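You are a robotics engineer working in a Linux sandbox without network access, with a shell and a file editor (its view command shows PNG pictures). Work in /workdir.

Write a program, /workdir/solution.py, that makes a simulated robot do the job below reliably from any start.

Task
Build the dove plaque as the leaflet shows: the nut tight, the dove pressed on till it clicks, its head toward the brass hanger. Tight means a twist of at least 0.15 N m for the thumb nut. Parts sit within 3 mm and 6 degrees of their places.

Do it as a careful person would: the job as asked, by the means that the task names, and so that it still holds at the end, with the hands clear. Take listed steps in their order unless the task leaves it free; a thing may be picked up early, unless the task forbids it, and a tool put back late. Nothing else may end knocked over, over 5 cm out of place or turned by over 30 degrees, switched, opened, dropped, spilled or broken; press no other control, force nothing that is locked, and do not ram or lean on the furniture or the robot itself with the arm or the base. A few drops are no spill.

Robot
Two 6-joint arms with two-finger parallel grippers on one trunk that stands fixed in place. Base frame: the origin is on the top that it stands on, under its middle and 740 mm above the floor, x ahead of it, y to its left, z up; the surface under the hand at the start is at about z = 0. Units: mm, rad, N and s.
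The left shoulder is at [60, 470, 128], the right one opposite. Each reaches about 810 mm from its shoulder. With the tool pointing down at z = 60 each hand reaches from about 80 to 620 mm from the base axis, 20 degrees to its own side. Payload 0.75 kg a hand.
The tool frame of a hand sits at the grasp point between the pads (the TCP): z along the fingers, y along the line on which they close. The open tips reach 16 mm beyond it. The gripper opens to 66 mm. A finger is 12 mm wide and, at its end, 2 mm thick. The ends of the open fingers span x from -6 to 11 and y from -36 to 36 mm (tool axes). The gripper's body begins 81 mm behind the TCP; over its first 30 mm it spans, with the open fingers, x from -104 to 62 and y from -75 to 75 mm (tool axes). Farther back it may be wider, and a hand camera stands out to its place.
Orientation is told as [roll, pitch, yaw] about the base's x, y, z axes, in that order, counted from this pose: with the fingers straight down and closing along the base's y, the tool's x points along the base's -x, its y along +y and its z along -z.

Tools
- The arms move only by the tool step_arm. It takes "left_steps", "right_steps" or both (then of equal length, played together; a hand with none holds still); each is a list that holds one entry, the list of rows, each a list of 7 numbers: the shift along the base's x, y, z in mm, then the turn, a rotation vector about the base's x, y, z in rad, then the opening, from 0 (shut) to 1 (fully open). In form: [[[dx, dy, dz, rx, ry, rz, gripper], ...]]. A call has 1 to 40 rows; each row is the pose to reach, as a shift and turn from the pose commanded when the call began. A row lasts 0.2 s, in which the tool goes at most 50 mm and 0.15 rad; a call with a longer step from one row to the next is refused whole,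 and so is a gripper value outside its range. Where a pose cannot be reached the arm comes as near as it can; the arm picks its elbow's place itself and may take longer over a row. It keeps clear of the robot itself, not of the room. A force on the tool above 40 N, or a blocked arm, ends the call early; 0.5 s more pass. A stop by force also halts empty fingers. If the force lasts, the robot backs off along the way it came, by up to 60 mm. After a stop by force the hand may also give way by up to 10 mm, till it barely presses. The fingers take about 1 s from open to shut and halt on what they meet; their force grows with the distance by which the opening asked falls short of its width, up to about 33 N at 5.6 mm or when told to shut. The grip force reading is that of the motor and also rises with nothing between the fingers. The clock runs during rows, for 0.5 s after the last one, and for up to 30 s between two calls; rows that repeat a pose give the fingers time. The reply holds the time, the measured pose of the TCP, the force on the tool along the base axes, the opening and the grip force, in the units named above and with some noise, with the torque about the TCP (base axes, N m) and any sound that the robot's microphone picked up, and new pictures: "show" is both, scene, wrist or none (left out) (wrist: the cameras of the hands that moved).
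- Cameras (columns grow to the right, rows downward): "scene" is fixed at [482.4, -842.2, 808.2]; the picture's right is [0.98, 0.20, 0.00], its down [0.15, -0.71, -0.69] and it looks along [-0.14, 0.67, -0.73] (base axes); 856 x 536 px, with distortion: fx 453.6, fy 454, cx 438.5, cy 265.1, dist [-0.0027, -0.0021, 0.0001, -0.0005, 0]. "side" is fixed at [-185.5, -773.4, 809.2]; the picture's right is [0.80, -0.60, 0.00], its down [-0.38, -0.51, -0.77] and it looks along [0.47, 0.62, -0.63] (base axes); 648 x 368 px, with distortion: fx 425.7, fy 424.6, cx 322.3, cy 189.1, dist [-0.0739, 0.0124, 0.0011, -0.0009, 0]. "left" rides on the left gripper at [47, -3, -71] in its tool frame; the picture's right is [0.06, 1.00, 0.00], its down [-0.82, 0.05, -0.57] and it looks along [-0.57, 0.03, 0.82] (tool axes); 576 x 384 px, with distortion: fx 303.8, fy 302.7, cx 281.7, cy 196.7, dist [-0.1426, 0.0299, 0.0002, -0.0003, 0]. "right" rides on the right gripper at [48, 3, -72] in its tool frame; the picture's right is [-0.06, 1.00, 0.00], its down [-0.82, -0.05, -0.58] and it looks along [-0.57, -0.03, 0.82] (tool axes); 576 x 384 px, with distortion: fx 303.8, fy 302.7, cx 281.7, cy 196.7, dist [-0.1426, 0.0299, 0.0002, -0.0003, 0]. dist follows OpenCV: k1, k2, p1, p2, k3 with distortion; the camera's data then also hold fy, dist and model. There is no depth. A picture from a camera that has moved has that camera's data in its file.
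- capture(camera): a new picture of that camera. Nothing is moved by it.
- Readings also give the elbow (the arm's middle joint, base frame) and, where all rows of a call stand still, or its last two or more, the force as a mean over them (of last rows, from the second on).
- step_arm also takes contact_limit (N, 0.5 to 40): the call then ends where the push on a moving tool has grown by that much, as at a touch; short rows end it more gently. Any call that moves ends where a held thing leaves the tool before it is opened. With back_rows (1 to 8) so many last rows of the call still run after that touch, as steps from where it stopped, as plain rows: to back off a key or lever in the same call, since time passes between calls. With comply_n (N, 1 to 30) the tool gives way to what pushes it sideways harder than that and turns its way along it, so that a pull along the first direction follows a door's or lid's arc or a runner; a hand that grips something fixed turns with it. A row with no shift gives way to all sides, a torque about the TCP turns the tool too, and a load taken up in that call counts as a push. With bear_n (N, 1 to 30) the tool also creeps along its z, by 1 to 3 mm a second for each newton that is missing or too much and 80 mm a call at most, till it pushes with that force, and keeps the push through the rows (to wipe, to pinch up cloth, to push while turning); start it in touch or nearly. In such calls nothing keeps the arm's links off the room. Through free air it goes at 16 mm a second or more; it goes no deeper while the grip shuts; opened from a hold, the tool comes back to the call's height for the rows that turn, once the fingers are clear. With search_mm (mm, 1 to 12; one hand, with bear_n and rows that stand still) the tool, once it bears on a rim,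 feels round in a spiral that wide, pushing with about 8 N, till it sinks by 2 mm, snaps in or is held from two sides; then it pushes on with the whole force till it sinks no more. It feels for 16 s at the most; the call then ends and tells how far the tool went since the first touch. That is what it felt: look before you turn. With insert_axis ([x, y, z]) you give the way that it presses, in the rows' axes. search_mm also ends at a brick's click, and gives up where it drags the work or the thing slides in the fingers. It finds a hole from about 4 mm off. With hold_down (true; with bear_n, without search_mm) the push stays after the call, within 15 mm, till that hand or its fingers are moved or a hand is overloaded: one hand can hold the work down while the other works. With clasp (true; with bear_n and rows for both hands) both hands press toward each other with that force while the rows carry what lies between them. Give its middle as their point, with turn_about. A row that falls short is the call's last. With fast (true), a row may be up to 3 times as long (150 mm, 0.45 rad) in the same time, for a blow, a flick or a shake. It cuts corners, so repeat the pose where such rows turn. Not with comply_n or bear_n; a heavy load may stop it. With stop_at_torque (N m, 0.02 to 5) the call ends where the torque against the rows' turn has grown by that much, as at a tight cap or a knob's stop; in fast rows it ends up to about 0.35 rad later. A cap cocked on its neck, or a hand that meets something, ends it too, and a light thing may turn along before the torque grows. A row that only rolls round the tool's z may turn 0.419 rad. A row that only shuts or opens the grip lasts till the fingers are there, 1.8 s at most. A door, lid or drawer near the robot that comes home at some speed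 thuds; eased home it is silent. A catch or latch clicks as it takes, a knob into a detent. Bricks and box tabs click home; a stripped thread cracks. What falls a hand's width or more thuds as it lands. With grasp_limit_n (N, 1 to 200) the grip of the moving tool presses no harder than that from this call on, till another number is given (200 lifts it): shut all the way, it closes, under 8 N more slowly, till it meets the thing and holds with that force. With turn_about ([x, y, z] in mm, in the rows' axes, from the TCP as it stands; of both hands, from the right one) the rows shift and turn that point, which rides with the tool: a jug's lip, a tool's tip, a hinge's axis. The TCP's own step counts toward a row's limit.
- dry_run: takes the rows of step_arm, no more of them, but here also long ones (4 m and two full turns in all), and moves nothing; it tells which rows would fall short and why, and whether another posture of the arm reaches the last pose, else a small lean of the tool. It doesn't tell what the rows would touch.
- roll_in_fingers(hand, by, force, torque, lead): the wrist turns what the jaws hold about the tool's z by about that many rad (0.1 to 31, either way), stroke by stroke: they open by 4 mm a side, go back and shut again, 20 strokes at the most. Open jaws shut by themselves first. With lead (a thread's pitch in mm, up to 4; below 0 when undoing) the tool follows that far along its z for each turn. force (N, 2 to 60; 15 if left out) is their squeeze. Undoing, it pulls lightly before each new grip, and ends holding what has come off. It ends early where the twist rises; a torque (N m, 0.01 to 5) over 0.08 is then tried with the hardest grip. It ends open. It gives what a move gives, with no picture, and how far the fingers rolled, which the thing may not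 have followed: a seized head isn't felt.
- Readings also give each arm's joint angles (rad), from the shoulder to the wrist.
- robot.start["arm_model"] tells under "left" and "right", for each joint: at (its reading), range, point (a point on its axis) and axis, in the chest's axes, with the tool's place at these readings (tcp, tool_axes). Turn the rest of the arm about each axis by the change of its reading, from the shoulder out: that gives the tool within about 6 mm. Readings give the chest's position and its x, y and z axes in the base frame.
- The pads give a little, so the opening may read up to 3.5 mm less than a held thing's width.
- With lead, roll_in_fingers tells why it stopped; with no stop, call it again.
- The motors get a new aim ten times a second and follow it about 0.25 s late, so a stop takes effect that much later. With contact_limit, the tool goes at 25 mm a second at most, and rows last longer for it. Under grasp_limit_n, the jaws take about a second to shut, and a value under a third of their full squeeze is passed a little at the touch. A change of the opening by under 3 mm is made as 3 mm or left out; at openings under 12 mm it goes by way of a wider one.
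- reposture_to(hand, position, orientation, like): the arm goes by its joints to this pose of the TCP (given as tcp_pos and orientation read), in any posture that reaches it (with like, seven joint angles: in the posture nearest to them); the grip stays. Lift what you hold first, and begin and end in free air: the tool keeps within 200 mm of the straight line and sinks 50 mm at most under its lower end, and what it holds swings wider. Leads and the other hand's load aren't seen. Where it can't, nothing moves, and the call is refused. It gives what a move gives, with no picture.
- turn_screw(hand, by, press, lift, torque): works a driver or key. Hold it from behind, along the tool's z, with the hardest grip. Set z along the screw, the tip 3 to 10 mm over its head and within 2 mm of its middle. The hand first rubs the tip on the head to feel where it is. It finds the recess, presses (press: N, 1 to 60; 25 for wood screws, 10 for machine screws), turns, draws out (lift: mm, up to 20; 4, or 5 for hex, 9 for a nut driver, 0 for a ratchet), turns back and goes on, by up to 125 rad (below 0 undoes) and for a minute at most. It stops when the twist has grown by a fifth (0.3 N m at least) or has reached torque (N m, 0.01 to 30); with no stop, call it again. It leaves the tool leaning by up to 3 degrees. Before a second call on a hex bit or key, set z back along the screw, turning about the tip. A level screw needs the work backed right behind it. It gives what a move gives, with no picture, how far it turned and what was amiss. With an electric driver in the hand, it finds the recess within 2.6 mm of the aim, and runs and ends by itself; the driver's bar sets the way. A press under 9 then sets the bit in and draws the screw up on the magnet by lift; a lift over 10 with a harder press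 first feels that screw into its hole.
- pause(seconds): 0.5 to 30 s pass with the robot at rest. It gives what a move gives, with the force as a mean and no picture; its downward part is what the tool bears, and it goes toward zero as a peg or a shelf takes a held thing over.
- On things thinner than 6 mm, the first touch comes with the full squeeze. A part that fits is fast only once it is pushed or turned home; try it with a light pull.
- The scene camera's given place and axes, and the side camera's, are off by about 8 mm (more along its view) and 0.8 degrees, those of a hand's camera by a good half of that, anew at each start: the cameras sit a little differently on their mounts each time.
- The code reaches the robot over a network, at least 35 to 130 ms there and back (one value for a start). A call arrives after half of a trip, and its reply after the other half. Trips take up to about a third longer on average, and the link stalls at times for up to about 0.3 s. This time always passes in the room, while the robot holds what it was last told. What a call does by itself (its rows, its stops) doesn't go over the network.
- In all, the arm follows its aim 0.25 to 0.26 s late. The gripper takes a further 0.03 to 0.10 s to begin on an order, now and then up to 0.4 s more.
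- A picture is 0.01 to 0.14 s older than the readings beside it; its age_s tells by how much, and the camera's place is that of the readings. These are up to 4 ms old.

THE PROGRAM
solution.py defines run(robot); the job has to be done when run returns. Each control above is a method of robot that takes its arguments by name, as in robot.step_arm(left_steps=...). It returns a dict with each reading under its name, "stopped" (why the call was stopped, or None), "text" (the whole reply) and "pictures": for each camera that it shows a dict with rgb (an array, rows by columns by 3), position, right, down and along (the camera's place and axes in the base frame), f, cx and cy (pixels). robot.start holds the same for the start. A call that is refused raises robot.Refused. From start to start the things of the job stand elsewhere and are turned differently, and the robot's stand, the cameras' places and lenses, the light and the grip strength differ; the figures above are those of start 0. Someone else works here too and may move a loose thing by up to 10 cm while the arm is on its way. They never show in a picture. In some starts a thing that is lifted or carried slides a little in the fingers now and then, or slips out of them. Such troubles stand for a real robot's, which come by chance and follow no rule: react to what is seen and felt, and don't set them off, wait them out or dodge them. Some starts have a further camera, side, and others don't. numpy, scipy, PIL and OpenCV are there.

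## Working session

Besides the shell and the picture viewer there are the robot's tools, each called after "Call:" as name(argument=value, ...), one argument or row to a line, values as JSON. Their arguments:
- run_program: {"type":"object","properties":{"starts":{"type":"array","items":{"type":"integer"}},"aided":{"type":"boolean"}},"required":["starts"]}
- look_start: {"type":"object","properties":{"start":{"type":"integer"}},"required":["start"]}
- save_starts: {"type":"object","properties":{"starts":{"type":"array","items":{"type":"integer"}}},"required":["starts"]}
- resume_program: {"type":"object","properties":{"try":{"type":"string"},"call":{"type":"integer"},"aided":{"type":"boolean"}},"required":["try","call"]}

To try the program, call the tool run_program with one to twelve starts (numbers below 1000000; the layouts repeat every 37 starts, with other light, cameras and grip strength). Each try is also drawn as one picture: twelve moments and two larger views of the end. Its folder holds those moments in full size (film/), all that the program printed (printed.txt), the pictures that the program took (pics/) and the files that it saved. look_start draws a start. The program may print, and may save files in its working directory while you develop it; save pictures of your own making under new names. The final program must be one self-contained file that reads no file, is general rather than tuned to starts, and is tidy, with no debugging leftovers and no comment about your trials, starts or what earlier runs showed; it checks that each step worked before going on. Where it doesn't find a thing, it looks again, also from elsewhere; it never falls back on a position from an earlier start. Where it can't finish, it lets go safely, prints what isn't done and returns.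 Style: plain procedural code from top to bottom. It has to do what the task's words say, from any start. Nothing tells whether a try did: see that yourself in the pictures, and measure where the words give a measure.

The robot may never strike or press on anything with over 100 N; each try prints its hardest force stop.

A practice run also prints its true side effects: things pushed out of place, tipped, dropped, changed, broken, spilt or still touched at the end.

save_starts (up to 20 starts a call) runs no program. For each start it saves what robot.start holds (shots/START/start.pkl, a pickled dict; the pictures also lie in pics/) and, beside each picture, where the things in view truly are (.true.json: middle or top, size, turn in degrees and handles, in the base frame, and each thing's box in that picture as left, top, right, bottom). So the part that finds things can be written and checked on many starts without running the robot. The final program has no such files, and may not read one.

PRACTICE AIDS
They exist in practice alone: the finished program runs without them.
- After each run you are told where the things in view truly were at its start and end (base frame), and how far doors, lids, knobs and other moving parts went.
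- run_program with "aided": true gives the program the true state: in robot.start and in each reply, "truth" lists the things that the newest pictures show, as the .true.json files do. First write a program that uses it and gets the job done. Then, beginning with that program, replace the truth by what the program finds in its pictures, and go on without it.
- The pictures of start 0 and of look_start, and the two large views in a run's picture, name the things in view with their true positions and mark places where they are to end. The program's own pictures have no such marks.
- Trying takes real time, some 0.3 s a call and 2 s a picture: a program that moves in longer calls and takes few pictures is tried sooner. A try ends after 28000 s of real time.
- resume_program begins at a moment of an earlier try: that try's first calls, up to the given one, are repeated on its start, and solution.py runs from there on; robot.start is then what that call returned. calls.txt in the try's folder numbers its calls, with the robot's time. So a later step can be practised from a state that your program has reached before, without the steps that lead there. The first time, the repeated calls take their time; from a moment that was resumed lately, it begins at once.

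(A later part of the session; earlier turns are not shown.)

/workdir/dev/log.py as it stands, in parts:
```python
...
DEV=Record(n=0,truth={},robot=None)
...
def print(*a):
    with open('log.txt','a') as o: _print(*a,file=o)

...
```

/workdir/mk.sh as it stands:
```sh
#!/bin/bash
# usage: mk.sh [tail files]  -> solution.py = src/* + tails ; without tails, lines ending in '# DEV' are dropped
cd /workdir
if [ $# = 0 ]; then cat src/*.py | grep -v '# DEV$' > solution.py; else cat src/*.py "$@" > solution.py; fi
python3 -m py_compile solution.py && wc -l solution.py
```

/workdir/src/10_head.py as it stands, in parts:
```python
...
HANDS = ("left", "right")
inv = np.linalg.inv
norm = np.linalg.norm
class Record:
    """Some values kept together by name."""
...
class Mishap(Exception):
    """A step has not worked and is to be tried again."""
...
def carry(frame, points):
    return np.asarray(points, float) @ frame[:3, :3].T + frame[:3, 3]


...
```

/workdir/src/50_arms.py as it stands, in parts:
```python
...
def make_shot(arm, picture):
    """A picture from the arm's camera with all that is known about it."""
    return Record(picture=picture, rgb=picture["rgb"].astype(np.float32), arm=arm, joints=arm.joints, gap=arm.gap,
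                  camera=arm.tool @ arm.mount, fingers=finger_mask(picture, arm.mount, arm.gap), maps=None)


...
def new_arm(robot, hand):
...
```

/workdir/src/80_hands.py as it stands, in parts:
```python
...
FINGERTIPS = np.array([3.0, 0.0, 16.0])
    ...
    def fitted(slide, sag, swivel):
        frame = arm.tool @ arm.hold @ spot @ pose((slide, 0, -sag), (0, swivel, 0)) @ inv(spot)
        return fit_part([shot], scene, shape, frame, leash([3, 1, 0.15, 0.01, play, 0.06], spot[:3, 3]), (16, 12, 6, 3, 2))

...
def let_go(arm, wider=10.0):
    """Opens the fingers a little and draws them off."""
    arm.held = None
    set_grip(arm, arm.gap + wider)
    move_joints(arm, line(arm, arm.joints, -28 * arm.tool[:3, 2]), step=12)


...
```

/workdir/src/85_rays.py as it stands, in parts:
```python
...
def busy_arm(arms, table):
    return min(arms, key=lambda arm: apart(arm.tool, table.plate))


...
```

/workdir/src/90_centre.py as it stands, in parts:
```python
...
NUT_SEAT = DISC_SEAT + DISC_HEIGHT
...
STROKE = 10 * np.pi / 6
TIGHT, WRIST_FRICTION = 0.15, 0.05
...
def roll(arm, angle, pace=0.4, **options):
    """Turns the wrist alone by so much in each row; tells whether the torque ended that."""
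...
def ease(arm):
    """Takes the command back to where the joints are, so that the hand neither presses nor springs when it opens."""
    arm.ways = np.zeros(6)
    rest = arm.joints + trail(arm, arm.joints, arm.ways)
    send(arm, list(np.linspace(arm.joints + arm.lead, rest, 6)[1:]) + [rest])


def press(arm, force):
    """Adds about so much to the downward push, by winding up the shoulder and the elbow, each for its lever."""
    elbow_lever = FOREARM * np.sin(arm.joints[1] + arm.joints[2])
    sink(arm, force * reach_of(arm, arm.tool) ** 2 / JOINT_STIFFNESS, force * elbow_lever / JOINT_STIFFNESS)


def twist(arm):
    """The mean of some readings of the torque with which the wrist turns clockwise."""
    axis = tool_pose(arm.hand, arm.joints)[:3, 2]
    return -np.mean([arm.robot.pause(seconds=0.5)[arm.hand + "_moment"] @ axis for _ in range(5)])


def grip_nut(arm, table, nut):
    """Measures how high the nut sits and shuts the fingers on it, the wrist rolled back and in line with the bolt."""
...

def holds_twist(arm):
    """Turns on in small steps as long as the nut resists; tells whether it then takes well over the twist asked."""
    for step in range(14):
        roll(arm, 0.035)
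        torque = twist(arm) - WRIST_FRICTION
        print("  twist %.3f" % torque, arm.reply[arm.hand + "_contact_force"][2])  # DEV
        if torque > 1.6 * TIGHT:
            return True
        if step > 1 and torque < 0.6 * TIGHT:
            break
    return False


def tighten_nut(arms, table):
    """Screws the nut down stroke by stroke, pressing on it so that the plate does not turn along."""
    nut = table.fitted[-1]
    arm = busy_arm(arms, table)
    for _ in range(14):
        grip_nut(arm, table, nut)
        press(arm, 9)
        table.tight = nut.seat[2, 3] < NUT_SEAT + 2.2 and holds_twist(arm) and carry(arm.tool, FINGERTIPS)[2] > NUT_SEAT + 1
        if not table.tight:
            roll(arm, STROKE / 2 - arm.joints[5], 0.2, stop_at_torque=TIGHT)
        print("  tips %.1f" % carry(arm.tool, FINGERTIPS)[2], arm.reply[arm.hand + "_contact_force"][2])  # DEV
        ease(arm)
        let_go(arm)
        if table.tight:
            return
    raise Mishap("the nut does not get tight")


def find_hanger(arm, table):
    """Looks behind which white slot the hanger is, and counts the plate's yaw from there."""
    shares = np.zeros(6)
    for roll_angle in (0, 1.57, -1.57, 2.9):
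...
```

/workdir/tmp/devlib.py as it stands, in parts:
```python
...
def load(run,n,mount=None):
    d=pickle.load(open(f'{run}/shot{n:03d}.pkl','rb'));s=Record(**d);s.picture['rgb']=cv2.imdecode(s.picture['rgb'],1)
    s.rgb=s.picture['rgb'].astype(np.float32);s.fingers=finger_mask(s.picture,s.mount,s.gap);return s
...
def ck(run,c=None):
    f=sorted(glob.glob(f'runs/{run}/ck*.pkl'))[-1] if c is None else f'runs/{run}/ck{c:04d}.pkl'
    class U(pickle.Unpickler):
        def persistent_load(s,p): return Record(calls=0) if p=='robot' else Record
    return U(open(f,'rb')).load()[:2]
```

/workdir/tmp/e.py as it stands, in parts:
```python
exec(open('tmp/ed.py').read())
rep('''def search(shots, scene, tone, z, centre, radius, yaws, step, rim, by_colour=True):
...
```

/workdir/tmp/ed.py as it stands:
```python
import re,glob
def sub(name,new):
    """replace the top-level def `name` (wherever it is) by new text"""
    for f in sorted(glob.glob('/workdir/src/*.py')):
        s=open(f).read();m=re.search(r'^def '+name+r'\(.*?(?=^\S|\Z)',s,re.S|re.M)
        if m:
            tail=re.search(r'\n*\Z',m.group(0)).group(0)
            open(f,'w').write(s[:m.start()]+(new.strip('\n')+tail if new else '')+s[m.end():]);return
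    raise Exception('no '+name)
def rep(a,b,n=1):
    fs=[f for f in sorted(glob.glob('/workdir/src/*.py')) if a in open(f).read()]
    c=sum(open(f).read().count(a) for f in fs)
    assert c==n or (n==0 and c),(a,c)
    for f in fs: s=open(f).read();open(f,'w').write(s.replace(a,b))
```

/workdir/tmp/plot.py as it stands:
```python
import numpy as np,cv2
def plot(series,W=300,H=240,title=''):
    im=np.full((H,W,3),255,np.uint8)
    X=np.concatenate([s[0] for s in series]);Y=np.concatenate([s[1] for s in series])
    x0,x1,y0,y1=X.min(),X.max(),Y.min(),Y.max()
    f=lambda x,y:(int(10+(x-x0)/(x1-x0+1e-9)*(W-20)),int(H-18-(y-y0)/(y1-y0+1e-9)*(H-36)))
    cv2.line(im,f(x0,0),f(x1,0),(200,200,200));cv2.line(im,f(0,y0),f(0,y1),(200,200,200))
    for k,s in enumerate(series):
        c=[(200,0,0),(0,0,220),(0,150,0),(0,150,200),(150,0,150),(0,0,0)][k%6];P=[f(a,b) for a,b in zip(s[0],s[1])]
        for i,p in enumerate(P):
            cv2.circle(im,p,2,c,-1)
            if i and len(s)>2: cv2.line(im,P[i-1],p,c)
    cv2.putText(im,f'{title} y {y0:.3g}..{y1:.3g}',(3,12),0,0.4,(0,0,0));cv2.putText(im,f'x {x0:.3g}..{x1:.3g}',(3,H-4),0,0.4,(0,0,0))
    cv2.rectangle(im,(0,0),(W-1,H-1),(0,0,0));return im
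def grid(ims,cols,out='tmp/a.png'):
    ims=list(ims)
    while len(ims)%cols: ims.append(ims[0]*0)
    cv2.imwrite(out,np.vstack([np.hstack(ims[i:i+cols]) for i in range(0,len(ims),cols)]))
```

```bash
cd /workdir; cat src/20_kin.py src/30_models.py; sed -n '110,400p' src/40_vision.py
```

```text
# ---------------------------------------------------------------- the arms' geometry

SHOULDER = {"left": np.array([60.0, 470.0, 128.0]), "right": np.array([60.0, -470.0, 128.0])}
UPPER_ARM = np.array([59.55, 0.0, 300.0])
FOREARM = 300.0
HAND_LENGTH = 199.75
DOWN = np.diag([-1.0, 1.0, -1.0, 1.0])
FLANGE = np.array([[0.0, 0.0, 1.0], [0.0, 1.0, 0.0], [-1.0, 0.0, 0.0]])
JOINT_LOW = np.array([-3.0, -1.75, 0.45, -1.5, 0.15, -3.02])
JOINT_HIGH = np.array([3.0, 1.17, 3.05, 1.5, 2.16, 3.02])


def about(axis, angle):
    result = np.eye(3)
    first, second = (axis + 1) % 3, (axis + 2) % 3
    result[first, first] = result[second, second] = np.cos(angle)
    result[second, first] = np.sin(angle)
    result[first, second] = -result[second, first]
    return result


def tool_pose(hand, joints):
    upper = about(2, joints[0]) @ about(1, joints[1])
    fore = upper @ about(1, joints[2] - np.pi / 2)
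    result = np.eye(4)
    result[:3, :3] = fore @ about(0, joints[3]) @ about(1, joints[4]) @ about(0, joints[5]) @ FLANGE
    result[:3, 3] = SHOULDER[hand] + upper @ UPPER_ARM + fore[:, 0] * FOREARM + result[:3, 2] * HAND_LENGTH
    return result


def joint_angles(hand, tool):
    """The elbow-up joint angles for a tool pose; beyond reach, those of the stretched arm."""
    wrist = tool[:3, 3] - tool[:3, 2] * HAND_LENGTH - SHOULDER[hand]
    upper, crank = norm(UPPER_ARM), np.arctan2(UPPER_ARM[0], UPPER_ARM[2])
    bend = np.arccos(np.clip((wrist @ wrist - upper ** 2 - FOREARM ** 2) / (2 * upper * FOREARM), -1, 1))
    waist = np.arctan2(wrist[1], wrist[0])
    lean = np.arctan2(np.hypot(wrist[0], wrist[1]), wrist[2])
    lean -= np.arctan2(FOREARM * np.sin(bend), upper + FOREARM * np.cos(bend))
    rest = (about(2, waist) @ about(1, lean + bend - np.pi / 2)).T @ tool[:3, :3] @ FLANGE.T
    return np.array([waist, lean - crank, bend + crank, np.arctan2(rest[1, 0], -rest[2, 0]),
                     np.arccos(np.clip(rest[0, 0], -1, 1)), np.arctan2(rest[0, 1], rest[0, 2])])


def read_joints(reply, hand):
    """The joint angles of a reply, taken from its tool pose, which is told more finely."""
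    tool = np.eye(4)
    tool[:3, :3] = Rotation.from_euler("xyz", reply[hand + "_orientation"]).as_matrix() @ DOWN[:3, :3]
    tool[:3, 3] = reply[hand + "_tcp_pos"]
    return joint_angles(hand, tool)


# ---------------------------------------------------------------- the parts' shapes
# A model is a list of prisms. Its origin lies on its underside: on the axis of the plate, the
# disc and the nut, under the dove's socket, and at the dovetail's end of a ray. Its x points to
# the plate's hanger, to the dove's head and to a ray's round end.

TABLE, BLUE, WOOD, WHITE, GOLD, RED, STEEL, FINGER, NOT_TABLE = range(9)
TOP_COLOUR = np.array([(130, 95, 75), (80, 140, 200), (220, 170, 110), (235, 230, 220),
                       (200, 140, 30), (205, 60, 60), (150, 150, 150), (30, 28, 26)], float)
WALL_COLOUR = TOP_COLOUR * np.array([1, 0.6, 0.45, 0.7, 0.7, 0.6, 1, 1])[:, None]

PLATE_RADIUS, PLATE_TOP, TEETH_TOP, BOLT_TOP = 94.2, 9.0, 16.5, 61.0
SLOT_END, SLOT_MOUTH = 33.8, 53.75
RAY_HEIGHT, DISC_HEIGHT, NUT_HEIGHT = 12.0, 18.0, 11.0
SLOT_ANGLE = np.pi / 6


def prism(outline, bottom, top, tone, sharp=True):
    """An upright prism over an anticlockwise outline, with points sampled along that outline.

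    Only the edges of a sharp prism are fitted; the others merely hide what lies behind them.
    """
    outline = np.asarray(outline, float)
    corners, points, ways = [], [], []
    for start, end in zip(outline, np.roll(outline, -1, axis=0)):
        length = norm(end - start)
        pieces, samples = int(length / 12) + 1, int(length / 1.8) + 1
        corners += [start + (end - start) * i / pieces for i in range(pieces)]
        points += [start + (end - start) * (i + 0.7) / (samples + 0.4) for i in range(samples)]
        ways += [(end - start) / length] * samples
    return Record(corners=np.array(corners), points=np.array(points), ways=np.array(ways),
                  bottom=bottom, top=top, tone=tone, sharp=sharp)


def ellipse(length, width, sides=48, x=0.0, first=0.0):
    angles = first + np.arange(sides) * 2 * np.pi / sides
    return np.c_[x + length * np.cos(angles), width * np.sin(angles)]


def mirrored(half):
    """The whole outline of a shape whose left half is given from its front to its back."""
    return list(half) + [(x, -y) for x, y in reversed(half) if y > 0]


def turned(outline, angle):
    return np.asarray(outline, float) @ about(2, angle)[:2, :2].T


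def ray_outline(length, widest, dovetail):
    tip = [(widest[0] + (length - widest[0]) * np.cos(a), widest[1] * np.sin(a)) for a in np.radians([0, 30, 60, 90])]
    return mirrored(tip + dovetail)


def plate_model():
    slot = [(SLOT_MOUTH, -5.0), (SLOT_END, -6.95), (SLOT_END, 6.95), (SLOT_MOUTH, 5.0)]
    stripe = [(59.0, -4.1), (90.4, -4.1), (90.4, 4.1), (59.0, 4.1)]
    model = [prism(ellipse(PLATE_RADIUS, PLATE_RADIUS, 72), 0, PLATE_TOP - 0.3, BLUE)]
    model += [prism(turned(stripe, k * SLOT_ANGLE), PLATE_TOP, PLATE_TOP, GOLD if k % 2 else WHITE)
              for k in range(12)]
    model.append(prism(np.vstack([turned(slot, k * SLOT_ANGLE) for k in range(12)]), PLATE_TOP, TEETH_TOP, WOOD))
    model.append(prism(ellipse(2.8, 2.8, 12), TEETH_TOP, BOLT_TOP, STEEL, sharp=False))
    return model


LONG_RAY = ray_outline(106.8, (91.4, 13.2), [(25.8, 7.15), (19.9, 4.2), (0, 6.4)])
SHORT_RAY = ray_outline(75.2, (64.0, 10.4), [(25.9, 6.9), (19.9, 4.35), (0, 6.35)])
DOVE_FEATHERS = [(9.6, 0), (9.5, 11.3), (19.3, 19.5), (29.3, 31.6), (35.6, 41.7), (38.4, 48.6), (38.0, 52.0),
                 (34.4, 51.7), (25.1, 44.4), (26.1, 54.3), (24.6, 57.3), (21.3, 56.0), (14.2, 46.1),
                 (12.7, 52.2), (10.6, 54.5), (7.6, 52.6), (4.0, 43.2), (0.5, 46.3), (-2.5, 44.2), (-3.7, 35.8),
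                 (-6.5, 35.7), (-8.2, 32.3), (-6.6, 24.1), (-3.6, 18.0), (1.3, 12.1), (0.3, 5.0), (-21.4, 5.8),
                 (-27.0, 10.0), (-34.1, 13.2), (-40.4, 14.7), (-45.6, 14.5), (-47.5, 11.5), (-45.6, 8.4),
                 (-51.0, 7.0), (-52.8, 3.8), (-48.4, 0)]

MODELS = {
    "plate": plate_model(),
    "long ray": [prism(LONG_RAY, 0, RAY_HEIGHT, GOLD)],
    "long ray's face": [prism(LONG_RAY, RAY_HEIGHT, RAY_HEIGHT, GOLD)],
    "short ray": [prism(SHORT_RAY, 0, RAY_HEIGHT, WHITE)],
    "disc": [prism(ellipse(55, 55, 64), 0, 6.4, RED), prism(ellipse(19.6, 19.6, 36), 6.4, 18.5, RED),
             prism(ellipse(3.5, 3.5, 16), 20, 20, FINGER)],
    "hanger": [prism(ellipse(15.3, 15.3, 24, x=123.4), 0, 3, GOLD), prism(ellipse(7, 7, 16, x=123.4), 3.1, 3.1, TABLE)],
    "nut": [prism(ellipse(13.8, 13.8, 24), 0, NUT_HEIGHT, GOLD)],
    "dove": [prism(mirrored(DOVE_FEATHERS), 0, 5.6, WHITE),
             prism(ellipse(8.5, 8.5, 16, x=31), 6, 14, WHITE, sharp=False),
             prism(ellipse(27, 11.3, 24), 0, 17, WHITE, sharp=False)],
}

# The room that a thing takes on the table: circles along its x, each as (x, radius).
FOOTPRINTS = {
    "plate": [(0, 95)],
    "plaque": [(0, 143)],
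    "long ray": [(x, max(6.5, 5 + x / 11)) for x in range(5, 94, 8)],
    "short ray": [(x, max(6.5, 5 + x / 11)) for x in np.linspace(5, 65, 9)],
    "disc": [(0, 55)],
    "nut": [(0, 14)],
    "dove": [(2, 61)],
}


    levels = np.unique(tops)
    for below, level in zip([-np.inf, *levels], levels):
        faces = []
        for number, (part, frame) in enumerate(prisms):
            if floors[number] + part.bottom < level + 0.01 and tops[number] >= level:
                heights = np.clip(np.array([below, level]) - floors[number], part.bottom, part.top)
                low, high = (pixels_of(shot, frame, np.insert(part.corners, 2, z, axis=1)) for z in heights)
                if np.ptp(heights) > 0.02:
                    walls = np.stack([low, np.roll(low, -1, axis=0), np.roll(high, -1, axis=0), high], axis=1)
                    for wall in np.round(walls * 16).astype(np.int32):
                        cv2.fillConvexPoly(labels, wall, 2 * number + 2, shift=4)
                if tops[number] == level:
                    faces.append((high, 2 * number + 3))
        for outline, label in faces:
            fill(labels, outline, label)
    labels[shot.fingers] = 1
    tones = np.array([TABLE, FINGER] + [part.tone for part, _ in prisms for _ in range(2)])
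    colours = np.where((np.arange(len(tones)) % 2 == 1)[:, None], TOP_COLOUR[tones], WALL_COLOUR[tones])
    return labels, tones, colours


def edge_pixels(shot, frame, points, ways):
    """The pixels of edge points and the normals there that point out of the shape."""
    pixels = pixels_of(shot, frame, points)
    along = pixels_of(shot, frame, points + 0.1 * ways) - pixels
    along /= np.maximum(norm(along, axis=1), 1e-9)[:, None]
    return pixels, np.c_[-along[:, 1], along[:, 0]]


def visible_edges(shot, scene, numbers):
    """The edge points of some things of a scene that should show, in the first one's axes, with the change of colour there.

    The walls of gold mirror what lies before them, so their foot is of no use on blue.
    """
    labels, tones, colours = render(shot, scene)
    prisms = [(part, frame, index in numbers) for index, (model, frame) in enumerate(scene) for part in model]
    found = []
    for number, (part, frame, wanted) in enumerate(prisms):
        for z, label in ((part.top, 2 * number + 3), (part.bottom, 2 * number + 2)):
            if not (wanted and part.sharp) or (label % 2 == 0 and part.top == part.bottom):
                continue
            points, ways = np.insert(part.points, 2, z, axis=1), np.insert(part.ways, 2, 0, axis=1)
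            pixels, normals = edge_pixels(shot, frame, points, ways)
            around = sample(labels, pixels[:, None] + normals[:, None] * np.array([-2.6, -1.5, 1.5, 2.8])[:, None],
                            outside=1, smooth=False)
            inner, outer = around[:, 1], around[:, 2]
            use = (inner == label) & (around[:, 0] // 2 == number + 1) & (outer != label) & (outer == around[:, 3])
            use &= (outer != 1) & (tones[outer] != STEEL) & (outer != 2 * number + 3)
            if part.tone == GOLD:
                use &= (tones[outer] != GOLD) & ((tones[outer] != BLUE) | (label % 2 == 1))
            change = colours[outer] - colours[inner]
            change /= np.maximum(norm(change, axis=1), 1e-9)[:, None]
            change[(tones[outer] == GOLD) | (part.tone == GOLD)] = 0
            own = inv(scene[numbers[0]][1]) @ frame
            found.append((carry(own, points[use]), ways[use] @ own[:3, :3].T, change[use]))
    points, ways, change = (np.concatenate(column) for column in zip(*found))
    return Record(shot=shot, points=points, ways=ways, change=change)


def find_edges(edges, frame, reach):
    """Looks across each edge point for the edge whose colour changes as expected; gives its pixel, normal and strength."""
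    pixels, normals = edge_pixels(edges.shot, frame, edges.points, edges.ways)
    steps = np.arange(-reach - 2, reach + 2.01, 0.5)
    profiles = sample(edges.shot.rgb, pixels[:, None] + normals[:, None] * steps[:, None])
    slopes = 2 * gaussian_filter1d(profiles, 1.4, axis=1, order=1)[:, 3:-3]
    steps = steps[3:-3]
    size = norm(slopes, axis=2) + 1e-6
    agreement = np.where(edges.change.any(axis=1)[:, None], np.einsum("nsc,nc->ns", slopes, edges.change) / size, 1)
    strength = size * ramp(agreement, -0.1, 0.4)
    peaks = (strength[:, 1:-1] >= strength[:, :-2]) & (strength[:, 1:-1] > strength[:, 2:])
    merit = peaks * np.sqrt(strength[:, 1:-1]) * np.exp(-0.5 * (steps[1:-1] / (reach + 1)) ** 2)
    best, rows = merit.argmax(axis=1) + 1, np.arange(len(pixels))
    before, peak, after = (strength[rows, best + k] for k in (-1, 0, 1))
    offset = steps[best] + 0.25 * (before - after) / np.minimum(before - 2 * peak + after, -1e-6)
    return pixels + normals * offset[:, None], normals, peak * (merit.max(axis=1) > 0)


def leash(spread, pivot=(0, 0, 0)):
    """The information matrix of a pose that may be off by these shifts and turns about a pivot."""
    lever = np.eye(6)
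    lever[:3, 3:] = np.cross(pivot, np.eye(3))
    return lever.T @ np.diag(1 / np.asarray(spread, float) ** 2) @ lever


def fit_edges(sights, frame, prior, stiffness, reach):
    """Moves a pose, held toward a prior, till the edge points of each shot lie on that picture's edges.

    Gives the pose, the share of the points that have found their edge, and the information matrix.
    """
    goals, normals, strength = map(np.concatenate, zip(*(find_edges(edges, frame, reach) for edges in sights)))
    weight = ramp(strength, 3, 9)
    nudges = np.diag([0.01] * 3 + [0.0001] * 3)

    def misses(trial):
        pixels = np.vstack([pixels_of(edges.shot, trial, edges.points) for edges in sights])
        return ((pixels - goals) * normals).sum(axis=1)

    miss = misses(frame)
    slopes = np.array([(misses(frame @ from_six(nudge)) - miss) / nudge.max() for nudge in nudges]).T
    for scale in np.geomspace(0.6 * reach, 0.2 * reach + 0.1, 6):
        trust = weight / (1 + (miss / scale) ** 2) ** 2
        information = slopes.T @ (slopes * trust[:, None])
        pull = slopes.T @ (trust * miss) + stiffness @ six(inv(prior) @ frame)
        frame = frame @ from_six(-np.linalg.solve(information + stiffness, pull))
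        miss = misses(frame)
    return frame, np.mean((weight > 0.3) & (abs(miss) < 0.9)), information


def fit_thing(shots, scene, numbers, stiffness, reaches, riders=()):
    """Fits some things of a scene as one body and gives the first one's pose; the riders merely move with them."""
    scene = list(scene)
    prior = scene[numbers[0]][1]
    fit = Record(frame=prior)
    for reach in reaches:
        sights = [visible_edges(shot, scene, numbers) for shot in shots]
        sights = [edges for edges in sights if len(edges.points) >= 12]
        if not sights:
            return Record(frame=fit.frame, share=0.0, count=0, information=np.zeros((6, 6)))
        before = fit.frame
        fit.frame, fit.share, fit.information = fit_edges(sights, before, prior, stiffness, reach)
        fit.count = int(fit.share * sum(len(edges.points) for edges in sights))
        for number in {*numbers, *riders}:
            scene[number] = (scene[number][0], fit.frame @ inv(before) @ scene[number][1])
    return fit


def fit_part(shots, scene, kind, frame, stiffness, reaches=(6, 4, 2.5, 1.5)):
    """Fits a thing that lies about at a pose, before a scene."""
    return fit_thing(shots, scene + [(MODELS[kind], frame)], [len(scene)], stiffness, reaches)


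def find_mount(shot, nominal):
    """Where the camera sits on its hand, told by where it sees the open fingers."""
    points, ways = [], []
    for side in (1, -1):
        for (start, end), count in zip((FINGER_EDGES + (0, shot.gap / 2, 0)) * (1, side, 1), (20, 8, 20)):
            points.append(start + np.linspace(0.1, 0.9, count)[:, None] * (end - start))
            ways.append(np.tile(side * (end - start) / norm(end - start), (count, 1)))
    points, ways = np.vstack(points), np.vstack(ways)
    frame, brightened = inv(nominal), altered(shot, rgb=20 * np.sqrt(shot.rgb), camera=np.eye(4))
    normals = edge_pixels(brightened, frame, points, ways)[1]
    light = cv2.GaussianBlur(np.log(shot.rgb.max(axis=2) + 15), (0, 0), 2)
    shifts = np.mgrid[-10:10.1:1, -10:10.1:1, -18:18.1:2].reshape(3, -1).T
    pixels = project(shot.picture, carry(frame, points)[None] + shifts[:, None])
    rise = sample(light, pixels + normals) - sample(light, pixels - normals)
    fitted = shifted(frame, shifts[np.clip(rise, -0.1, 0.1).mean(axis=1).argmax()])
    edges = Record(shot=brightened, points=points, ways=ways, change=np.full((len(points), 3), 3 ** -0.5))
    for reach in (5, 3, 1.5):
        fitted = fit_edges([edges], fitted, frame, leash([8] * 3 + [0.004] * 3), reach)[0]
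    return inv(fitted)


# ---------------------------------------------------------------- searching from above

def sharpness(shot, points):
    """How finely a shot resolves a level surface at these points."""
    return shot.camera[2, 3] * (100 / norm(points - shot.camera[:3, 3], axis=-1)) ** 3


def overhead(shots, tone, centre, half, step, z):
    """The plane at height z from straight above, its rows running along y: where it has a tone, and where it is seen."""
    line = np.arange(-half, half + 1) * step
    x, y = np.meshgrid(centre[0] + line, centre[1] + line)
    plane = np.dstack([x, y, np.full_like(x, z)])
    match, seen, weight = np.zeros((3, *x.shape), np.float32)
    for shot in shots:
        maps, points = colour_maps(shot), carry(inv(shot.camera), plane).astype(np.float32)
        pixels = project(shot.picture, points)
        shown = (1 - sample(maps[FINGER], pixels, outside=1)) * (points[..., 2] > 20)
        trust = shown * sharpness(shot, plane)
        match += trust * sample(maps[tone], pixels)
        weight += trust
        seen = np.maximum(seen, shown)
    return seen * match / (weight + 1e-6), seen


def template(scene, tone, yaw, half, step, rim):
    """A scene from above as two masks, each summing to 1: where a tone shows, and a rim round that."""
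    image = np.zeros((2 * half + 1,) * 2, np.uint8)
    for part, frame in sorted(((part, frame) for model, frame in scene for part in model),
                              key=lambda entry: entry[0].top + entry[1][2, 3]):
        outline = carry(flat(0, 0, yaw) @ frame, np.insert(part.corners, 2, 0, axis=1))[:, :2]
        fill(image, outline / step + half, int(part.tone == tone))
    distance = cv2.distanceTransform(1 - image, cv2.DIST_L2, 3) * step
    around = (distance > rim[0]) & (distance <= rim[1])
    return (image / image.sum()).astype(np.float32), (around / around.sum()).astype(np.float32)


def search(shots, scene, tone, z, centre, radius, yaws, step, rim):
    """Matches a scene's plan with the pictures round a place by one tone; gives the best places as (score, pose)."""
    size = max(norm(carry(frame, np.insert(part.corners, 2, 0, axis=1))[:, :2], axis=1).max()
               for model, frame in scene for part in model if part.tone == tone)
    half, reach = int((size + rim[1]) / step) + 1, int(radius / step) + 1
    match, seen = overhead(shots, tone, centre, half + reach, step, z)
    best = np.full((2 * reach + 1,) * 2, -1, np.float32)
    best_yaw = np.zeros_like(best)
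    for yaw in yaws:
        inside, around = (cv2.matchTemplate(match, mask, cv2.TM_CCORR)
                          / (0.92 * cv2.matchTemplate(seen, mask, cv2.TM_CCORR) + 0.08)
                          for mask in template(scene, tone, yaw, half, step, rim))
        better = inside - around > best
        best[better], best_yaw[better] = (inside - around)[better], yaw
    window = np.ones((2 * int(12 / step) + 1,) * 2, np.uint8)
    rows, columns = np.nonzero((best >= cv2.dilate(best, window)) & (best > 0.15))
    places = [(best[r, c], flat(centre[0] + (c - reach) * step, centre[1] + (r - reach) * step, best_yaw[r, c]))
              for r, c in zip(rows, columns)]
    return sorted(places, key=lambda place: -place[0])
```

```bash
cd /workdir; python3 - <<'E'
exec(open('tmp/ed.py').read())
sub('holds_twist','''def holds_twist(arm, wanted):
    """Turns on in small steps as long as the nut resists; tells whether it then takes the twist wanted."""
    for step in range(14):
        roll(arm, 0.035)
        torque = twist(arm) - WRIST_FRICTION
        print("  twist %.3f" % torque, arm.reply[arm.hand + "_contact_force"][2])  # DEV
        if torque > wanted:
            return True
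        if step > 1 and torque < 0.6 * TIGHT:
            break
    return False
''')
sub('tighten_nut','''def tighten_nut(arms, table):
    """Screws the nut down stroke by stroke, pressing on it so that the plate does not turn along.

    The twist counts only with the fingertips clear of the disc, and with a margin for the reading's errors.
    """
    nut = table.fitted[-1]
    arm = busy_arm(arms, table)
    for margin in [1.6] * 11 + [1.4] * 4:
        grip_nut(arm, table, nut)
        press(arm, 9)
        table.tight = (nut.seat[2, 3] < NUT_SEAT + 2.2 and holds_twist(arm, margin * TIGHT)
                       and carry(arm.tool, FINGERTIPS)[2] > NUT_SEAT + 1)
        if not table.tight:
            roll(arm, STROKE / 2 - arm.joints[5], 0.2, stop_at_torque=TIGHT)
        print("  tips %.1f" % carry(arm.tool, FINGERTIPS)[2], arm.reply[arm.hand + "_contact_force"][2])  # DEV
        ease(arm)
        let_go(arm)
        if table.tight:
            return
    raise Mishap("the nut does not get tight")
''')
E
ls shots | wc -l; df -h /workdir | tail -1
```

```text
37
/dev/vda        252G   15G   67G  19% /
```

Call:
save_starts(
  starts=[2000,2001,2002,2003,2004,2005,2006,2007,2008,2009,2010,2011,2012,2013,2014,2015,2016,2017,2018,2019],
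)

```text
shots/2000: start.pkl, pics/000_scene.true.json, pics/000_right.true.json, pics/000_left.true.json, pics/000_side.true.json
shots/2001: start.pkl, pics/000_scene.true.json, pics/000_right.true.json, pics/000_left.true.json, pics/000_side.true.json
shots/2002: start.pkl, pics/000_scene.true.json, pics/000_right.true.json, pics/000_left.true.json, pics/000_side.true.json
shots/2003: start.pkl, pics/000_scene.true.json, pics/000_right.true.json, pics/000_left.true.json, pics/000_side.true.json
shots/2004: start.pkl, pics/000_scene.true.json, pics/000_right.true.json, pics/000_left.true.json, pics/000_side.true.json
shots/2005: start.pkl, pics/000_scene.true.json, pics/000_right.true.json, pics/000_left.true.json, pics/000_side.true.json
shots/2006: start.pkl, pics/000_scene.true.json, pics/000_right.true.json, pics/000_left.true.json, pics/000_side.true.json
shots/2007: start.pkl, pics/000_scene.true.json, pics/000_right.true.json, pics/000_left.true.json, pics/000_side.true.json
shots/2008: start.pkl, pics/000_scene.true.json, pics/000_right.true.json, pics/000_left.true.json, pics/000_side.true.json
shots/2009: start.pkl, pics/000_scene.true.json, pics/000_right.true.json, pics/000_left.true.json, pics/000_side.true.json
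shots/2010: start.pkl, pics/000_scene.true.json, pics/000_right.true.json, pics/000_left.true.json, pics/000_side.true.json
shots/2011: start.pkl, pics/000_scene.true.json, pics/000_right.true.json, pics/000_left.true.json, pics/000_side.true.json
shots/2012: start.pkl, pics/000_scene.true.json, pics/000_right.true.json, pics/000_left.true.json, pics/000_side.true.json
shots/2013: start.pkl, pics/000_scene.true.json, pics/000_right.true.json, pics/000_left.true.json, pics/000_side.true.json
shots/2014: start.pkl, pics/000_scene.true.json, pics/000_right.true.json, pics/000_left.true.json, pics/000_side.true.json
shots/2015: start.pkl, pics/000_scene.true.json, pics/000_right.true.json, pics/000_left.true.json, pics/000_side.true.json
shots/2016: start.pkl, pics/000_scene.true.json, pics/000_right.true.json, pics/000_left.true.json, pics/000_side.true.json
shots/2017: start.pkl, pics/000_scene.true.json, pics/000_right.true.json, pics/000_left.true.json, pics/000_side.true.json
shots/2018: start.pkl, pics/000_scene.true.json, pics/000_right.true.json, pics/000_left.true.json, pics/000_side.true.json
shots/2019: start.pkl, pics/000_scene.true.json, pics/000_right.true.json, pics/000_left.true.json, pics/000_side.true.json
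```

Call:
save_starts(
  starts=[2020,2021,2022,2023,2024,2025,2026,2027,2028,2029,2030,2031,2032,2033,2034,2035,2036,2037,2038,2039],
)

```text
shots/2020: start.pkl, pics/000_scene.true.json, pics/000_right.true.json, pics/000_left.true.json, pics/000_side.true.json
shots/2021: start.pkl, pics/000_scene.true.json, pics/000_right.true.json, pics/000_left.true.json, pics/000_side.true.json
shots/2022: start.pkl, pics/000_scene.true.json, pics/000_right.true.json, pics/000_left.true.json, pics/000_side.true.json
shots/2023: start.pkl, pics/000_scene.true.json, pics/000_right.true.json, pics/000_left.true.json, pics/000_side.true.json
shots/2024: start.pkl, pics/000_scene.true.json, pics/000_right.true.json, pics/000_left.true.json, pics/000_side.true.json
shots/2025: start.pkl, pics/000_scene.true.json, pics/000_right.true.json, pics/000_left.true.json, pics/000_side.true.json
shots/2026: start.pkl, pics/000_scene.true.json, pics/000_right.true.json, pics/000_left.true.json, pics/000_side.true.json
shots/2027: start.pkl, pics/000_scene.true.json, pics/000_right.true.json, pics/000_left.true.json, pics/000_side.true.json
shots/2028: start.pkl, pics/000_scene.true.json, pics/000_right.true.json, pics/000_left.true.json, pics/000_side.true.json
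shots/2029: start.pkl, pics/000_scene.true.json, pics/000_right.true.json, pics/000_left.true.json, pics/000_side.true.json
shots/2030: start.pkl, pics/000_scene.true.json, pics/000_right.true.json, pics/000_left.true.json, pics/000_side.true.json
shots/2031: start.pkl, pics/000_scene.true.json, pics/000_right.true.json, pics/000_left.true.json, pics/000_side.true.json
shots/2032: start.pkl, pics/000_scene.true.json, pics/000_right.true.json, pics/000_left.true.json, pics/000_side.true.json
shots/2033: start.pkl, pics/000_scene.true.json, pics/000_right.true.json, pics/000_left.true.json, pics/000_side.true.json
shots/2034: start.pkl, pics/000_scene.true.json, pics/000_right.true.json, pics/000_left.true.json, pics/000_side.true.json
shots/2035: start.pkl, pics/000_scene.true.json, pics/000_right.true.json, pics/000_left.true.json, pics/000_side.true.json
shots/2036: start.pkl, pics/000_scene.true.json, pics/000_right.true.json, pics/000_left.true.json, pics/000_side.true.json
shots/2037: start.pkl, pics/000_scene.true.json, pics/000_right.true.json, pics/000_left.true.json, pics/000_side.true.json
shots/2038: start.pkl, pics/000_scene.true.json, pics/000_right.true.json, pics/000_left.true.json, pics/000_side.true.json
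shots/2039: start.pkl, pics/000_scene.true.json, pics/000_right.true.json, pics/000_left.true.json, pics/000_side.true.json
```

Call:
save_starts(
  starts=[2040,2041,2042,2043,2044,2045,2046,2047,2048,2049,2050,2051,2052,2053,2054,2055,2056,2057,2058,2059],
)

```text
shots/2040: start.pkl, pics/000_scene.true.json, pics/000_right.true.json, pics/000_left.true.json, pics/000_side.true.json
shots/2041: start.pkl, pics/000_scene.true.json, pics/000_right.true.json, pics/000_left.true.json, pics/000_side.true.json
shots/2042: start.pkl, pics/000_scene.true.json, pics/000_right.true.json, pics/000_left.true.json, pics/000_side.true.json
shots/2043: start.pkl, pics/000_scene.true.json, pics/000_right.true.json, pics/000_left.true.json, pics/000_side.true.json
shots/2044: start.pkl, pics/000_scene.true.json, pics/000_right.true.json, pics/000_left.true.json, pics/000_side.true.json
shots/2045: start.pkl, pics/000_scene.true.json, pics/000_right.true.json, pics/000_left.true.json, pics/000_side.true.json
shots/2046: start.pkl, pics/000_scene.true.json, pics/000_right.true.json, pics/000_left.true.json, pics/000_side.true.json
shots/2047: start.pkl, pics/000_scene.true.json, pics/000_right.true.json, pics/000_left.true.json, pics/000_side.true.json
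shots/2048: start.pkl, pics/000_scene.true.json, pics/000_right.true.json, pics/000_left.true.json, pics/000_side.true.json
shots/2049: start.pkl, pics/000_scene.true.json, pics/000_right.true.json, pics/000_left.true.json, pics/000_side.true.json
shots/2050: start.pkl, pics/000_scene.true.json, pics/000_right.true.json, pics/000_left.true.json, pics/000_side.true.json
shots/2051: start.pkl, pics/000_scene.true.json, pics/000_right.true.json, pics/000_left.true.json, pics/000_side.true.json
shots/2052: start.pkl, pics/000_scene.true.json, pics/000_right.true.json, pics/000_left.true.json, pics/000_side.true.json
shots/2053: start.pkl, pics/000_scene.true.json, pics/000_right.true.json, pics/000_left.true.json, pics/000_side.true.json
shots/2054: start.pkl, pics/000_scene.true.json, pics/000_right.true.json, pics/000_left.true.json, pics/000_side.true.json
shots/2055: start.pkl, pics/000_scene.true.json, pics/000_right.true.json, pics/000_left.true.json, pics/000_side.true.json
shots/2056: start.pkl, pics/000_scene.true.json, pics/000_right.true.json, pics/000_left.true.json, pics/000_side.true.json
shots/2057: start.pkl, pics/000_scene.true.json, pics/000_right.true.json, pics/000_left.true.json, pics/000_side.true.json
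shots/2058: start.pkl, pics/000_scene.true.json, pics/000_right.true.json, pics/000_left.true.json, pics/000_side.true.json
shots/2059: start.pkl, pics/000_scene.true.json, pics/000_right.true.json, pics/000_left.true.json, pics/000_side.true.json
```

Call:
save_starts(
  starts=[2060,2061,2062,2063,2064,2065,2066,2067,2068,2069,2070,2071,2072,2073,2074,2075,2076,2077,2078,2079],
)

```text
shots/2060: start.pkl, pics/000_scene.true.json, pics/000_right.true.json, pics/000_left.true.json, pics/000_side.true.json
shots/2061: start.pkl, pics/000_scene.true.json, pics/000_right.true.json, pics/000_left.true.json, pics/000_side.true.json
shots/2062: start.pkl, pics/000_scene.true.json, pics/000_right.true.json, pics/000_left.true.json, pics/000_side.true.json
shots/2063: start.pkl, pics/000_scene.true.json, pics/000_right.true.json, pics/000_left.true.json, pics/000_side.true.json
shots/2064: start.pkl, pics/000_scene.true.json, pics/000_right.true.json, pics/000_left.true.json, pics/000_side.true.json
shots/2065: start.pkl, pics/000_scene.true.json, pics/000_right.true.json, pics/000_left.true.json, pics/000_side.true.json
shots/2066: start.pkl, pics/000_scene.true.json, pics/000_right.true.json, pics/000_left.true.json, pics/000_side.true.json
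shots/2067: start.pkl, pics/000_scene.true.json, pics/000_right.true.json, pics/000_left.true.json, pics/000_side.true.json
shots/2068: start.pkl, pics/000_scene.true.json, pics/000_right.true.json, pics/000_left.true.json, pics/000_side.true.json
shots/2069: start.pkl, pics/000_scene.true.json, pics/000_right.true.json, pics/000_left.true.json, pics/000_side.true.json
shots/2070: start.pkl, pics/000_scene.true.json, pics/000_right.true.json, pics/000_left.true.json, pics/000_side.true.json
shots/2071: start.pkl, pics/000_scene.true.json, pics/000_right.true.json, pics/000_left.true.json, pics/000_side.true.json
shots/2072: start.pkl, pics/000_scene.true.json, pics/000_right.true.json, pics/000_left.true.json, pics/000_side.true.json
shots/2073: start.pkl, pics/000_scene.true.json, pics/000_right.true.json, pics/000_left.true.json, pics/000_side.true.json
shots/2074: start.pkl, pics/000_scene.true.json, pics/000_right.true.json, pics/000_left.true.json, pics/000_side.true.json
shots/2075: start.pkl, pics/000_scene.true.json, pics/000_right.true.json, pics/000_left.true.json, pics/000_side.true.json
shots/2076: start.pkl, pics/000_scene.true.json, pics/000_right.true.json, pics/000_left.true.json, pics/000_side.true.json
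shots/2077: start.pkl, pics/000_scene.true.json, pics/000_right.true.json, pics/000_left.true.json, pics/000_side.true.json
shots/2078: start.pkl, pics/000_scene.true.json, pics/000_right.true.json, pics/000_left.true.json, pics/000_side.true.json
shots/2079: start.pkl, pics/000_scene.true.json, pics/000_right.true.json, pics/000_left.true.json, pics/000_side.true.json
```

Call:
save_starts(
  starts=[2080,2081,2082,2083,2084,2085,2086,2087,2088,2089,2090,2091,2092,2093,2094,2095,2096,2097,2098,2099],
)

```text
shots/2080: start.pkl, pics/000_scene.true.json, pics/000_right.true.json, pics/000_left.true.json, pics/000_side.true.json
shots/2081: start.pkl, pics/000_scene.true.json, pics/000_right.true.json, pics/000_left.true.json, pics/000_side.true.json
shots/2082: start.pkl, pics/000_scene.true.json, pics/000_right.true.json, pics/000_left.true.json, pics/000_side.true.json
shots/2083: start.pkl, pics/000_scene.true.json, pics/000_right.true.json, pics/000_left.true.json, pics/000_side.true.json
shots/2084: start.pkl, pics/000_scene.true.json, pics/000_right.true.json, pics/000_left.true.json, pics/000_side.true.json
shots/2085: start.pkl, pics/000_scene.true.json, pics/000_right.true.json, pics/000_left.true.json, pics/000_side.true.json
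shots/2086: start.pkl, pics/000_scene.true.json, pics/000_right.true.json, pics/000_left.true.json, pics/000_side.true.json
shots/2087: start.pkl, pics/000_scene.true.json, pics/000_right.true.json, pics/000_left.true.json, pics/000_side.true.json
shots/2088: start.pkl, pics/000_scene.true.json, pics/000_right.true.json, pics/000_left.true.json, pics/000_side.true.json
shots/2089: start.pkl, pics/000_scene.true.json, pics/000_right.true.json, pics/000_left.true.json, pics/000_side.true.json
shots/2090: start.pkl, pics/000_scene.true.json, pics/000_right.true.json, pics/000_left.true.json, pics/000_side.true.json
shots/2091: start.pkl, pics/000_scene.true.json, pics/000_right.true.json, pics/000_left.true.json, pics/000_side.true.json
shots/2092: start.pkl, pics/000_scene.true.json, pics/000_right.true.json, pics/000_left.true.json, pics/000_side.true.json
shots/2093: start.pkl, pics/000_scene.true.json, pics/000_right.true.json, pics/000_left.true.json, pics/000_side.true.json
shots/2094: start.pkl, pics/000_scene.true.json, pics/000_right.true.json, pics/000_left.true.json, pics/000_side.true.json
shots/2095: start.pkl, pics/000_scene.true.json, pics/000_right.true.json, pics/000_left.true.json, pics/000_side.true.json
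shots/2096: start.pkl, pics/000_scene.true.json, pics/000_right.true.json, pics/000_left.true.json, pics/000_side.true.json
shots/2097: start.pkl, pics/000_scene.true.json, pics/000_right.true.json, pics/000_left.true.json, pics/000_side.true.json
shots/2098: start.pkl, pics/000_scene.true.json, pics/000_right.true.json, pics/000_left.true.json, pics/000_side.true.json
shots/2099: start.pkl, pics/000_scene.true.json, pics/000_right.true.json, pics/000_left.true.json, pics/000_side.true.json
```

Call:
save_starts(
  starts=[2100,2101,2102,2103,2104,2105,2106,2107,2108,2109,2110,2111,2112,2113,2114,2115,2116,2117,2118,2119],
)

```text
shots/2100: start.pkl, pics/000_scene.true.json, pics/000_right.true.json, pics/000_left.true.json, pics/000_side.true.json
shots/2101: start.pkl, pics/000_scene.true.json, pics/000_right.true.json, pics/000_left.true.json, pics/000_side.true.json
shots/2102: start.pkl, pics/000_scene.true.json, pics/000_right.true.json, pics/000_left.true.json, pics/000_side.true.json
shots/2103: start.pkl, pics/000_scene.true.json, pics/000_right.true.json, pics/000_left.true.json, pics/000_side.true.json
shots/2104: start.pkl, pics/000_scene.true.json, pics/000_right.true.json, pics/000_left.true.json, pics/000_side.true.json
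shots/2105: start.pkl, pics/000_scene.true.json, pics/000_right.true.json, pics/000_left.true.json, pics/000_side.true.json
shots/2106: start.pkl, pics/000_scene.true.json, pics/000_right.true.json, pics/000_left.true.json, pics/000_side.true.json
shots/2107: start.pkl, pics/000_scene.true.json, pics/000_right.true.json, pics/000_left.true.json, pics/000_side.true.json
shots/2108: start.pkl, pics/000_scene.true.json, pics/000_right.true.json, pics/000_left.true.json, pics/000_side.true.json
shots/2109: start.pkl, pics/000_scene.true.json, pics/000_right.true.json, pics/000_left.true.json, pics/000_side.true.json
shots/2110: start.pkl, pics/000_scene.true.json, pics/000_right.true.json, pics/000_left.true.json, pics/000_side.true.json
shots/2111: start.pkl, pics/000_scene.true.json, pics/000_right.true.json, pics/000_left.true.json, pics/000_side.true.json
shots/2112: start.pkl, pics/000_scene.true.json, pics/000_right.true.json, pics/000_left.true.json, pics/000_side.true.json
shots/2113: start.pkl, pics/000_scene.true.json, pics/000_right.true.json, pics/000_left.true.json, pics/000_side.true.json
shots/2114: start.pkl, pics/000_scene.true.json, pics/000_right.true.json, pics/000_left.true.json, pics/000_side.true.json
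shots/2115: start.pkl, pics/000_scene.true.json, pics/000_right.true.json, pics/000_left.true.json, pics/000_side.true.json
shots/2116: start.pkl, pics/000_scene.true.json, pics/000_right.true.json, pics/000_left.true.json, pics/000_side.true.json
shots/2117: start.pkl, pics/000_scene.true.json, pics/000_right.true.json, pics/000_left.true.json, pics/000_side.true.json
shots/2118: start.pkl, pics/000_scene.true.json, pics/000_right.true.json, pics/000_left.true.json, pics/000_side.true.json
shots/2119: start.pkl, pics/000_scene.true.json, pics/000_right.true.json, pics/000_left.true.json, pics/000_side.true.json
```

Call:
save_starts(
  starts=[2120,2121,2122,2123,2124,2125,2126,2127,2128,2129,2130,2131,2132,2133,2134,2135,2136,2137,2138,2139],
)

```text
shots/2120: start.pkl, pics/000_scene.true.json, pics/000_right.true.json, pics/000_left.true.json, pics/000_side.true.json
shots/2121: start.pkl, pics/000_scene.true.json, pics/000_right.true.json, pics/000_left.true.json, pics/000_side.true.json
shots/2122: start.pkl, pics/000_scene.true.json, pics/000_right.true.json, pics/000_left.true.json, pics/000_side.true.json
shots/2123: start.pkl, pics/000_scene.true.json, pics/000_right.true.json, pics/000_left.true.json, pics/000_side.true.json
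shots/2124: start.pkl, pics/000_scene.true.json, pics/000_right.true.json, pics/000_left.true.json, pics/000_side.true.json
shots/2125: start.pkl, pics/000_scene.true.json, pics/000_right.true.json, pics/000_left.true.json, pics/000_side.true.json
shots/2126: start.pkl, pics/000_scene.true.json, pics/000_right.true.json, pics/000_left.true.json, pics/000_side.true.json
shots/2127: start.pkl, pics/000_scene.true.json, pics/000_right.true.json, pics/000_left.true.json, pics/000_side.true.json
shots/2128: start.pkl, pics/000_scene.true.json, pics/000_right.true.json, pics/000_left.true.json, pics/000_side.true.json
shots/2129: start.pkl, pics/000_scene.true.json, pics/000_right.true.json, pics/000_left.true.json, pics/000_side.true.json
shots/2130: start.pkl, pics/000_scene.true.json, pics/000_right.true.json, pics/000_left.true.json, pics/000_side.true.json
shots/2131: start.pkl, pics/000_scene.true.json, pics/000_right.true.json, pics/000_left.true.json, pics/000_side.true.json
shots/2132: start.pkl, pics/000_scene.true.json, pics/000_right.true.json, pics/000_left.true.json, pics/000_side.true.json
shots/2133: start.pkl, pics/000_scene.true.json, pics/000_right.true.json, pics/000_left.true.json, pics/000_side.true.json
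shots/2134: start.pkl, pics/000_scene.true.json, pics/000_right.true.json, pics/000_left.true.json, pics/000_side.true.json
shots/2135: start.pkl, pics/000_scene.true.json, pics/000_right.true.json, pics/000_left.true.json, pics/000_side.true.json
shots/2136: start.pkl, pics/000_scene.true.json, pics/000_right.true.json, pics/000_left.true.json, pics/000_side.true.json
shots/2137: start.pkl, pics/000_scene.true.json, pics/000_right.true.json, pics/000_left.true.json, pics/000_side.true.json
shots/2138: start.pkl, pics/000_scene.true.json, pics/000_right.true.json, pics/000_left.true.json, pics/000_side.true.json
shots/2139: start.pkl, pics/000_scene.true.json, pics/000_right.true.json, pics/000_left.true.json, pics/000_side.true.json
```

```bash
cd /workdir; cat > tmp/ex.py <<'E'
exec(open('/workdir/tmp/devlib.py').read())
names='warm purple bright noise blur sat mount'.split()
def stats(s):
    red, green, blue = np.log(cv2.GaussianBlur(s.rgb, (0, 0), 0.7) + 6).transpose(2, 0, 1)
    warmth, purple = (red - blue) / 2, red + blue - 2 * green
    t = (abs(warmth - 0.31) < 0.22) & (abs(purple - 0.04) < 0.13) & (red > 3.8) & ~s.fingers
    t&=green<np.percentile(green[t],20)+0.4
    t=cv2.erode(t.astype(np.uint8),np.ones((5,5)))>0
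    g=s.rgb[...,1];hp=g-cv2.GaussianBlur(g,(0,0),2)
    gr=lambda k:np.hypot(*np.gradient(cv2.GaussianBlur(g,(0,0),k)))
    a,b=gr(0.5),gr(2.5);m=(b>np.percentile(b,99))
    return [np.median(warmth[t]),np.median(purple[t]),np.median(g[t]),1.48*np.median(abs(hp[t]))/np.median(g[t])*100,1/np.percentile((a/b)[m],85),(s.rgb.max(2)>250).mean()*100]
R=[]
for st in range(2000,2140):
    l=pickle.load(open(f'shots/{st}/start.pkl','rb'))
    for h in HANDS:
        arm=new_arm(Record(start=l),h);s=make_shot(arm,l['pictures'][h])
        R.append([st,h=='right']+stats(s)+[norm((inv(NOM[h])@arm.mount)[:3,3])])
R=np.array(R)
T=[]
for r in sorted(glob.glob('runs/045*')+glob.glob('runs/055*')+glob.glob('runs/056*')):
    for n in (0,1):
        s=load(r,n);T.append(stats(s)+[norm((inv(NOM[s.hand])@ck(r[5:],0)[0][n].mount)[:3,3])])
T=np.array(T)
for j,n in enumerate(names):
    o=np.argsort(R[:,2+j]);f=lambda i:'%d%s %.2f'%(R[i,0],'lr'[int(R[i,1])],R[i,2+j])
    print(n,'tested %.2f..%.2f'%(np.nanmin(T[:,j]),np.nanmax(T[:,j])),'| low',', '.join(map(f,o[:4])),'| high',', '.join(map(f,o[::-1][:5])))
E
python3 tmp/ex.py
```

```text
warm tested 0.20..0.43 | low 2042l 0.16, 2108l 0.18, 2016l 0.20, 2103r 0.20 | high 2133r 0.46, 2021l 0.41, 2134l 0.40, 2129l 0.40, 2089l 0.40
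purple tested -0.04..0.08 | low 2021l -0.05, 2042l -0.05, 2108l -0.04, 2089r -0.03 | high 2133r 0.11, 2128l 0.09, 2064l 0.09, 2005r 0.08, 2114r 0.08
bright tested 51.00..104.00 | low 2083l 52.00, 2021l 56.00, 2094l 60.00, 2058r 61.00 | high 2007l 122.00, 2049l 120.00, 2041r 119.00, 2063l 118.00, 2114l 118.00
noise tested 0.87..3.62 | low 2011r 0.65, 2006r 0.68, 2063r 0.73, 2025l 0.74 | high 2041l 3.46, 2139r 3.38, 2117l 3.32, 2000l 3.21, 2111r 3.19
blur tested 0.29..0.46 | low 2018r 0.28, 2069l 0.28, 2030l 0.29, 2105l 0.29 | high 2104l 0.48, 2136r 0.48, 2081l 0.47, 2031r 0.47, 2018l 0.47
sat tested 0.00..10.95 | low 2000l 0.00, 2139r 0.00, 2006l 0.00, 2137r 0.00 | high 2114l 12.36, 2007l 11.32, 2049l 8.43, 2031l 8.26, 2109l 6.76
mount tested 0.73..13.11 | low 2113l 0.70, 2078r 1.30, 2070r 1.37, 2005r 1.46 | high 2094r 15.02, 2027r 13.45, 2105l 12.85, 2063r 12.76, 2072r 12.48
```

```bash
cd /workdir; ./mk.sh dev/log.py
```

```text
2174 solution.py
```

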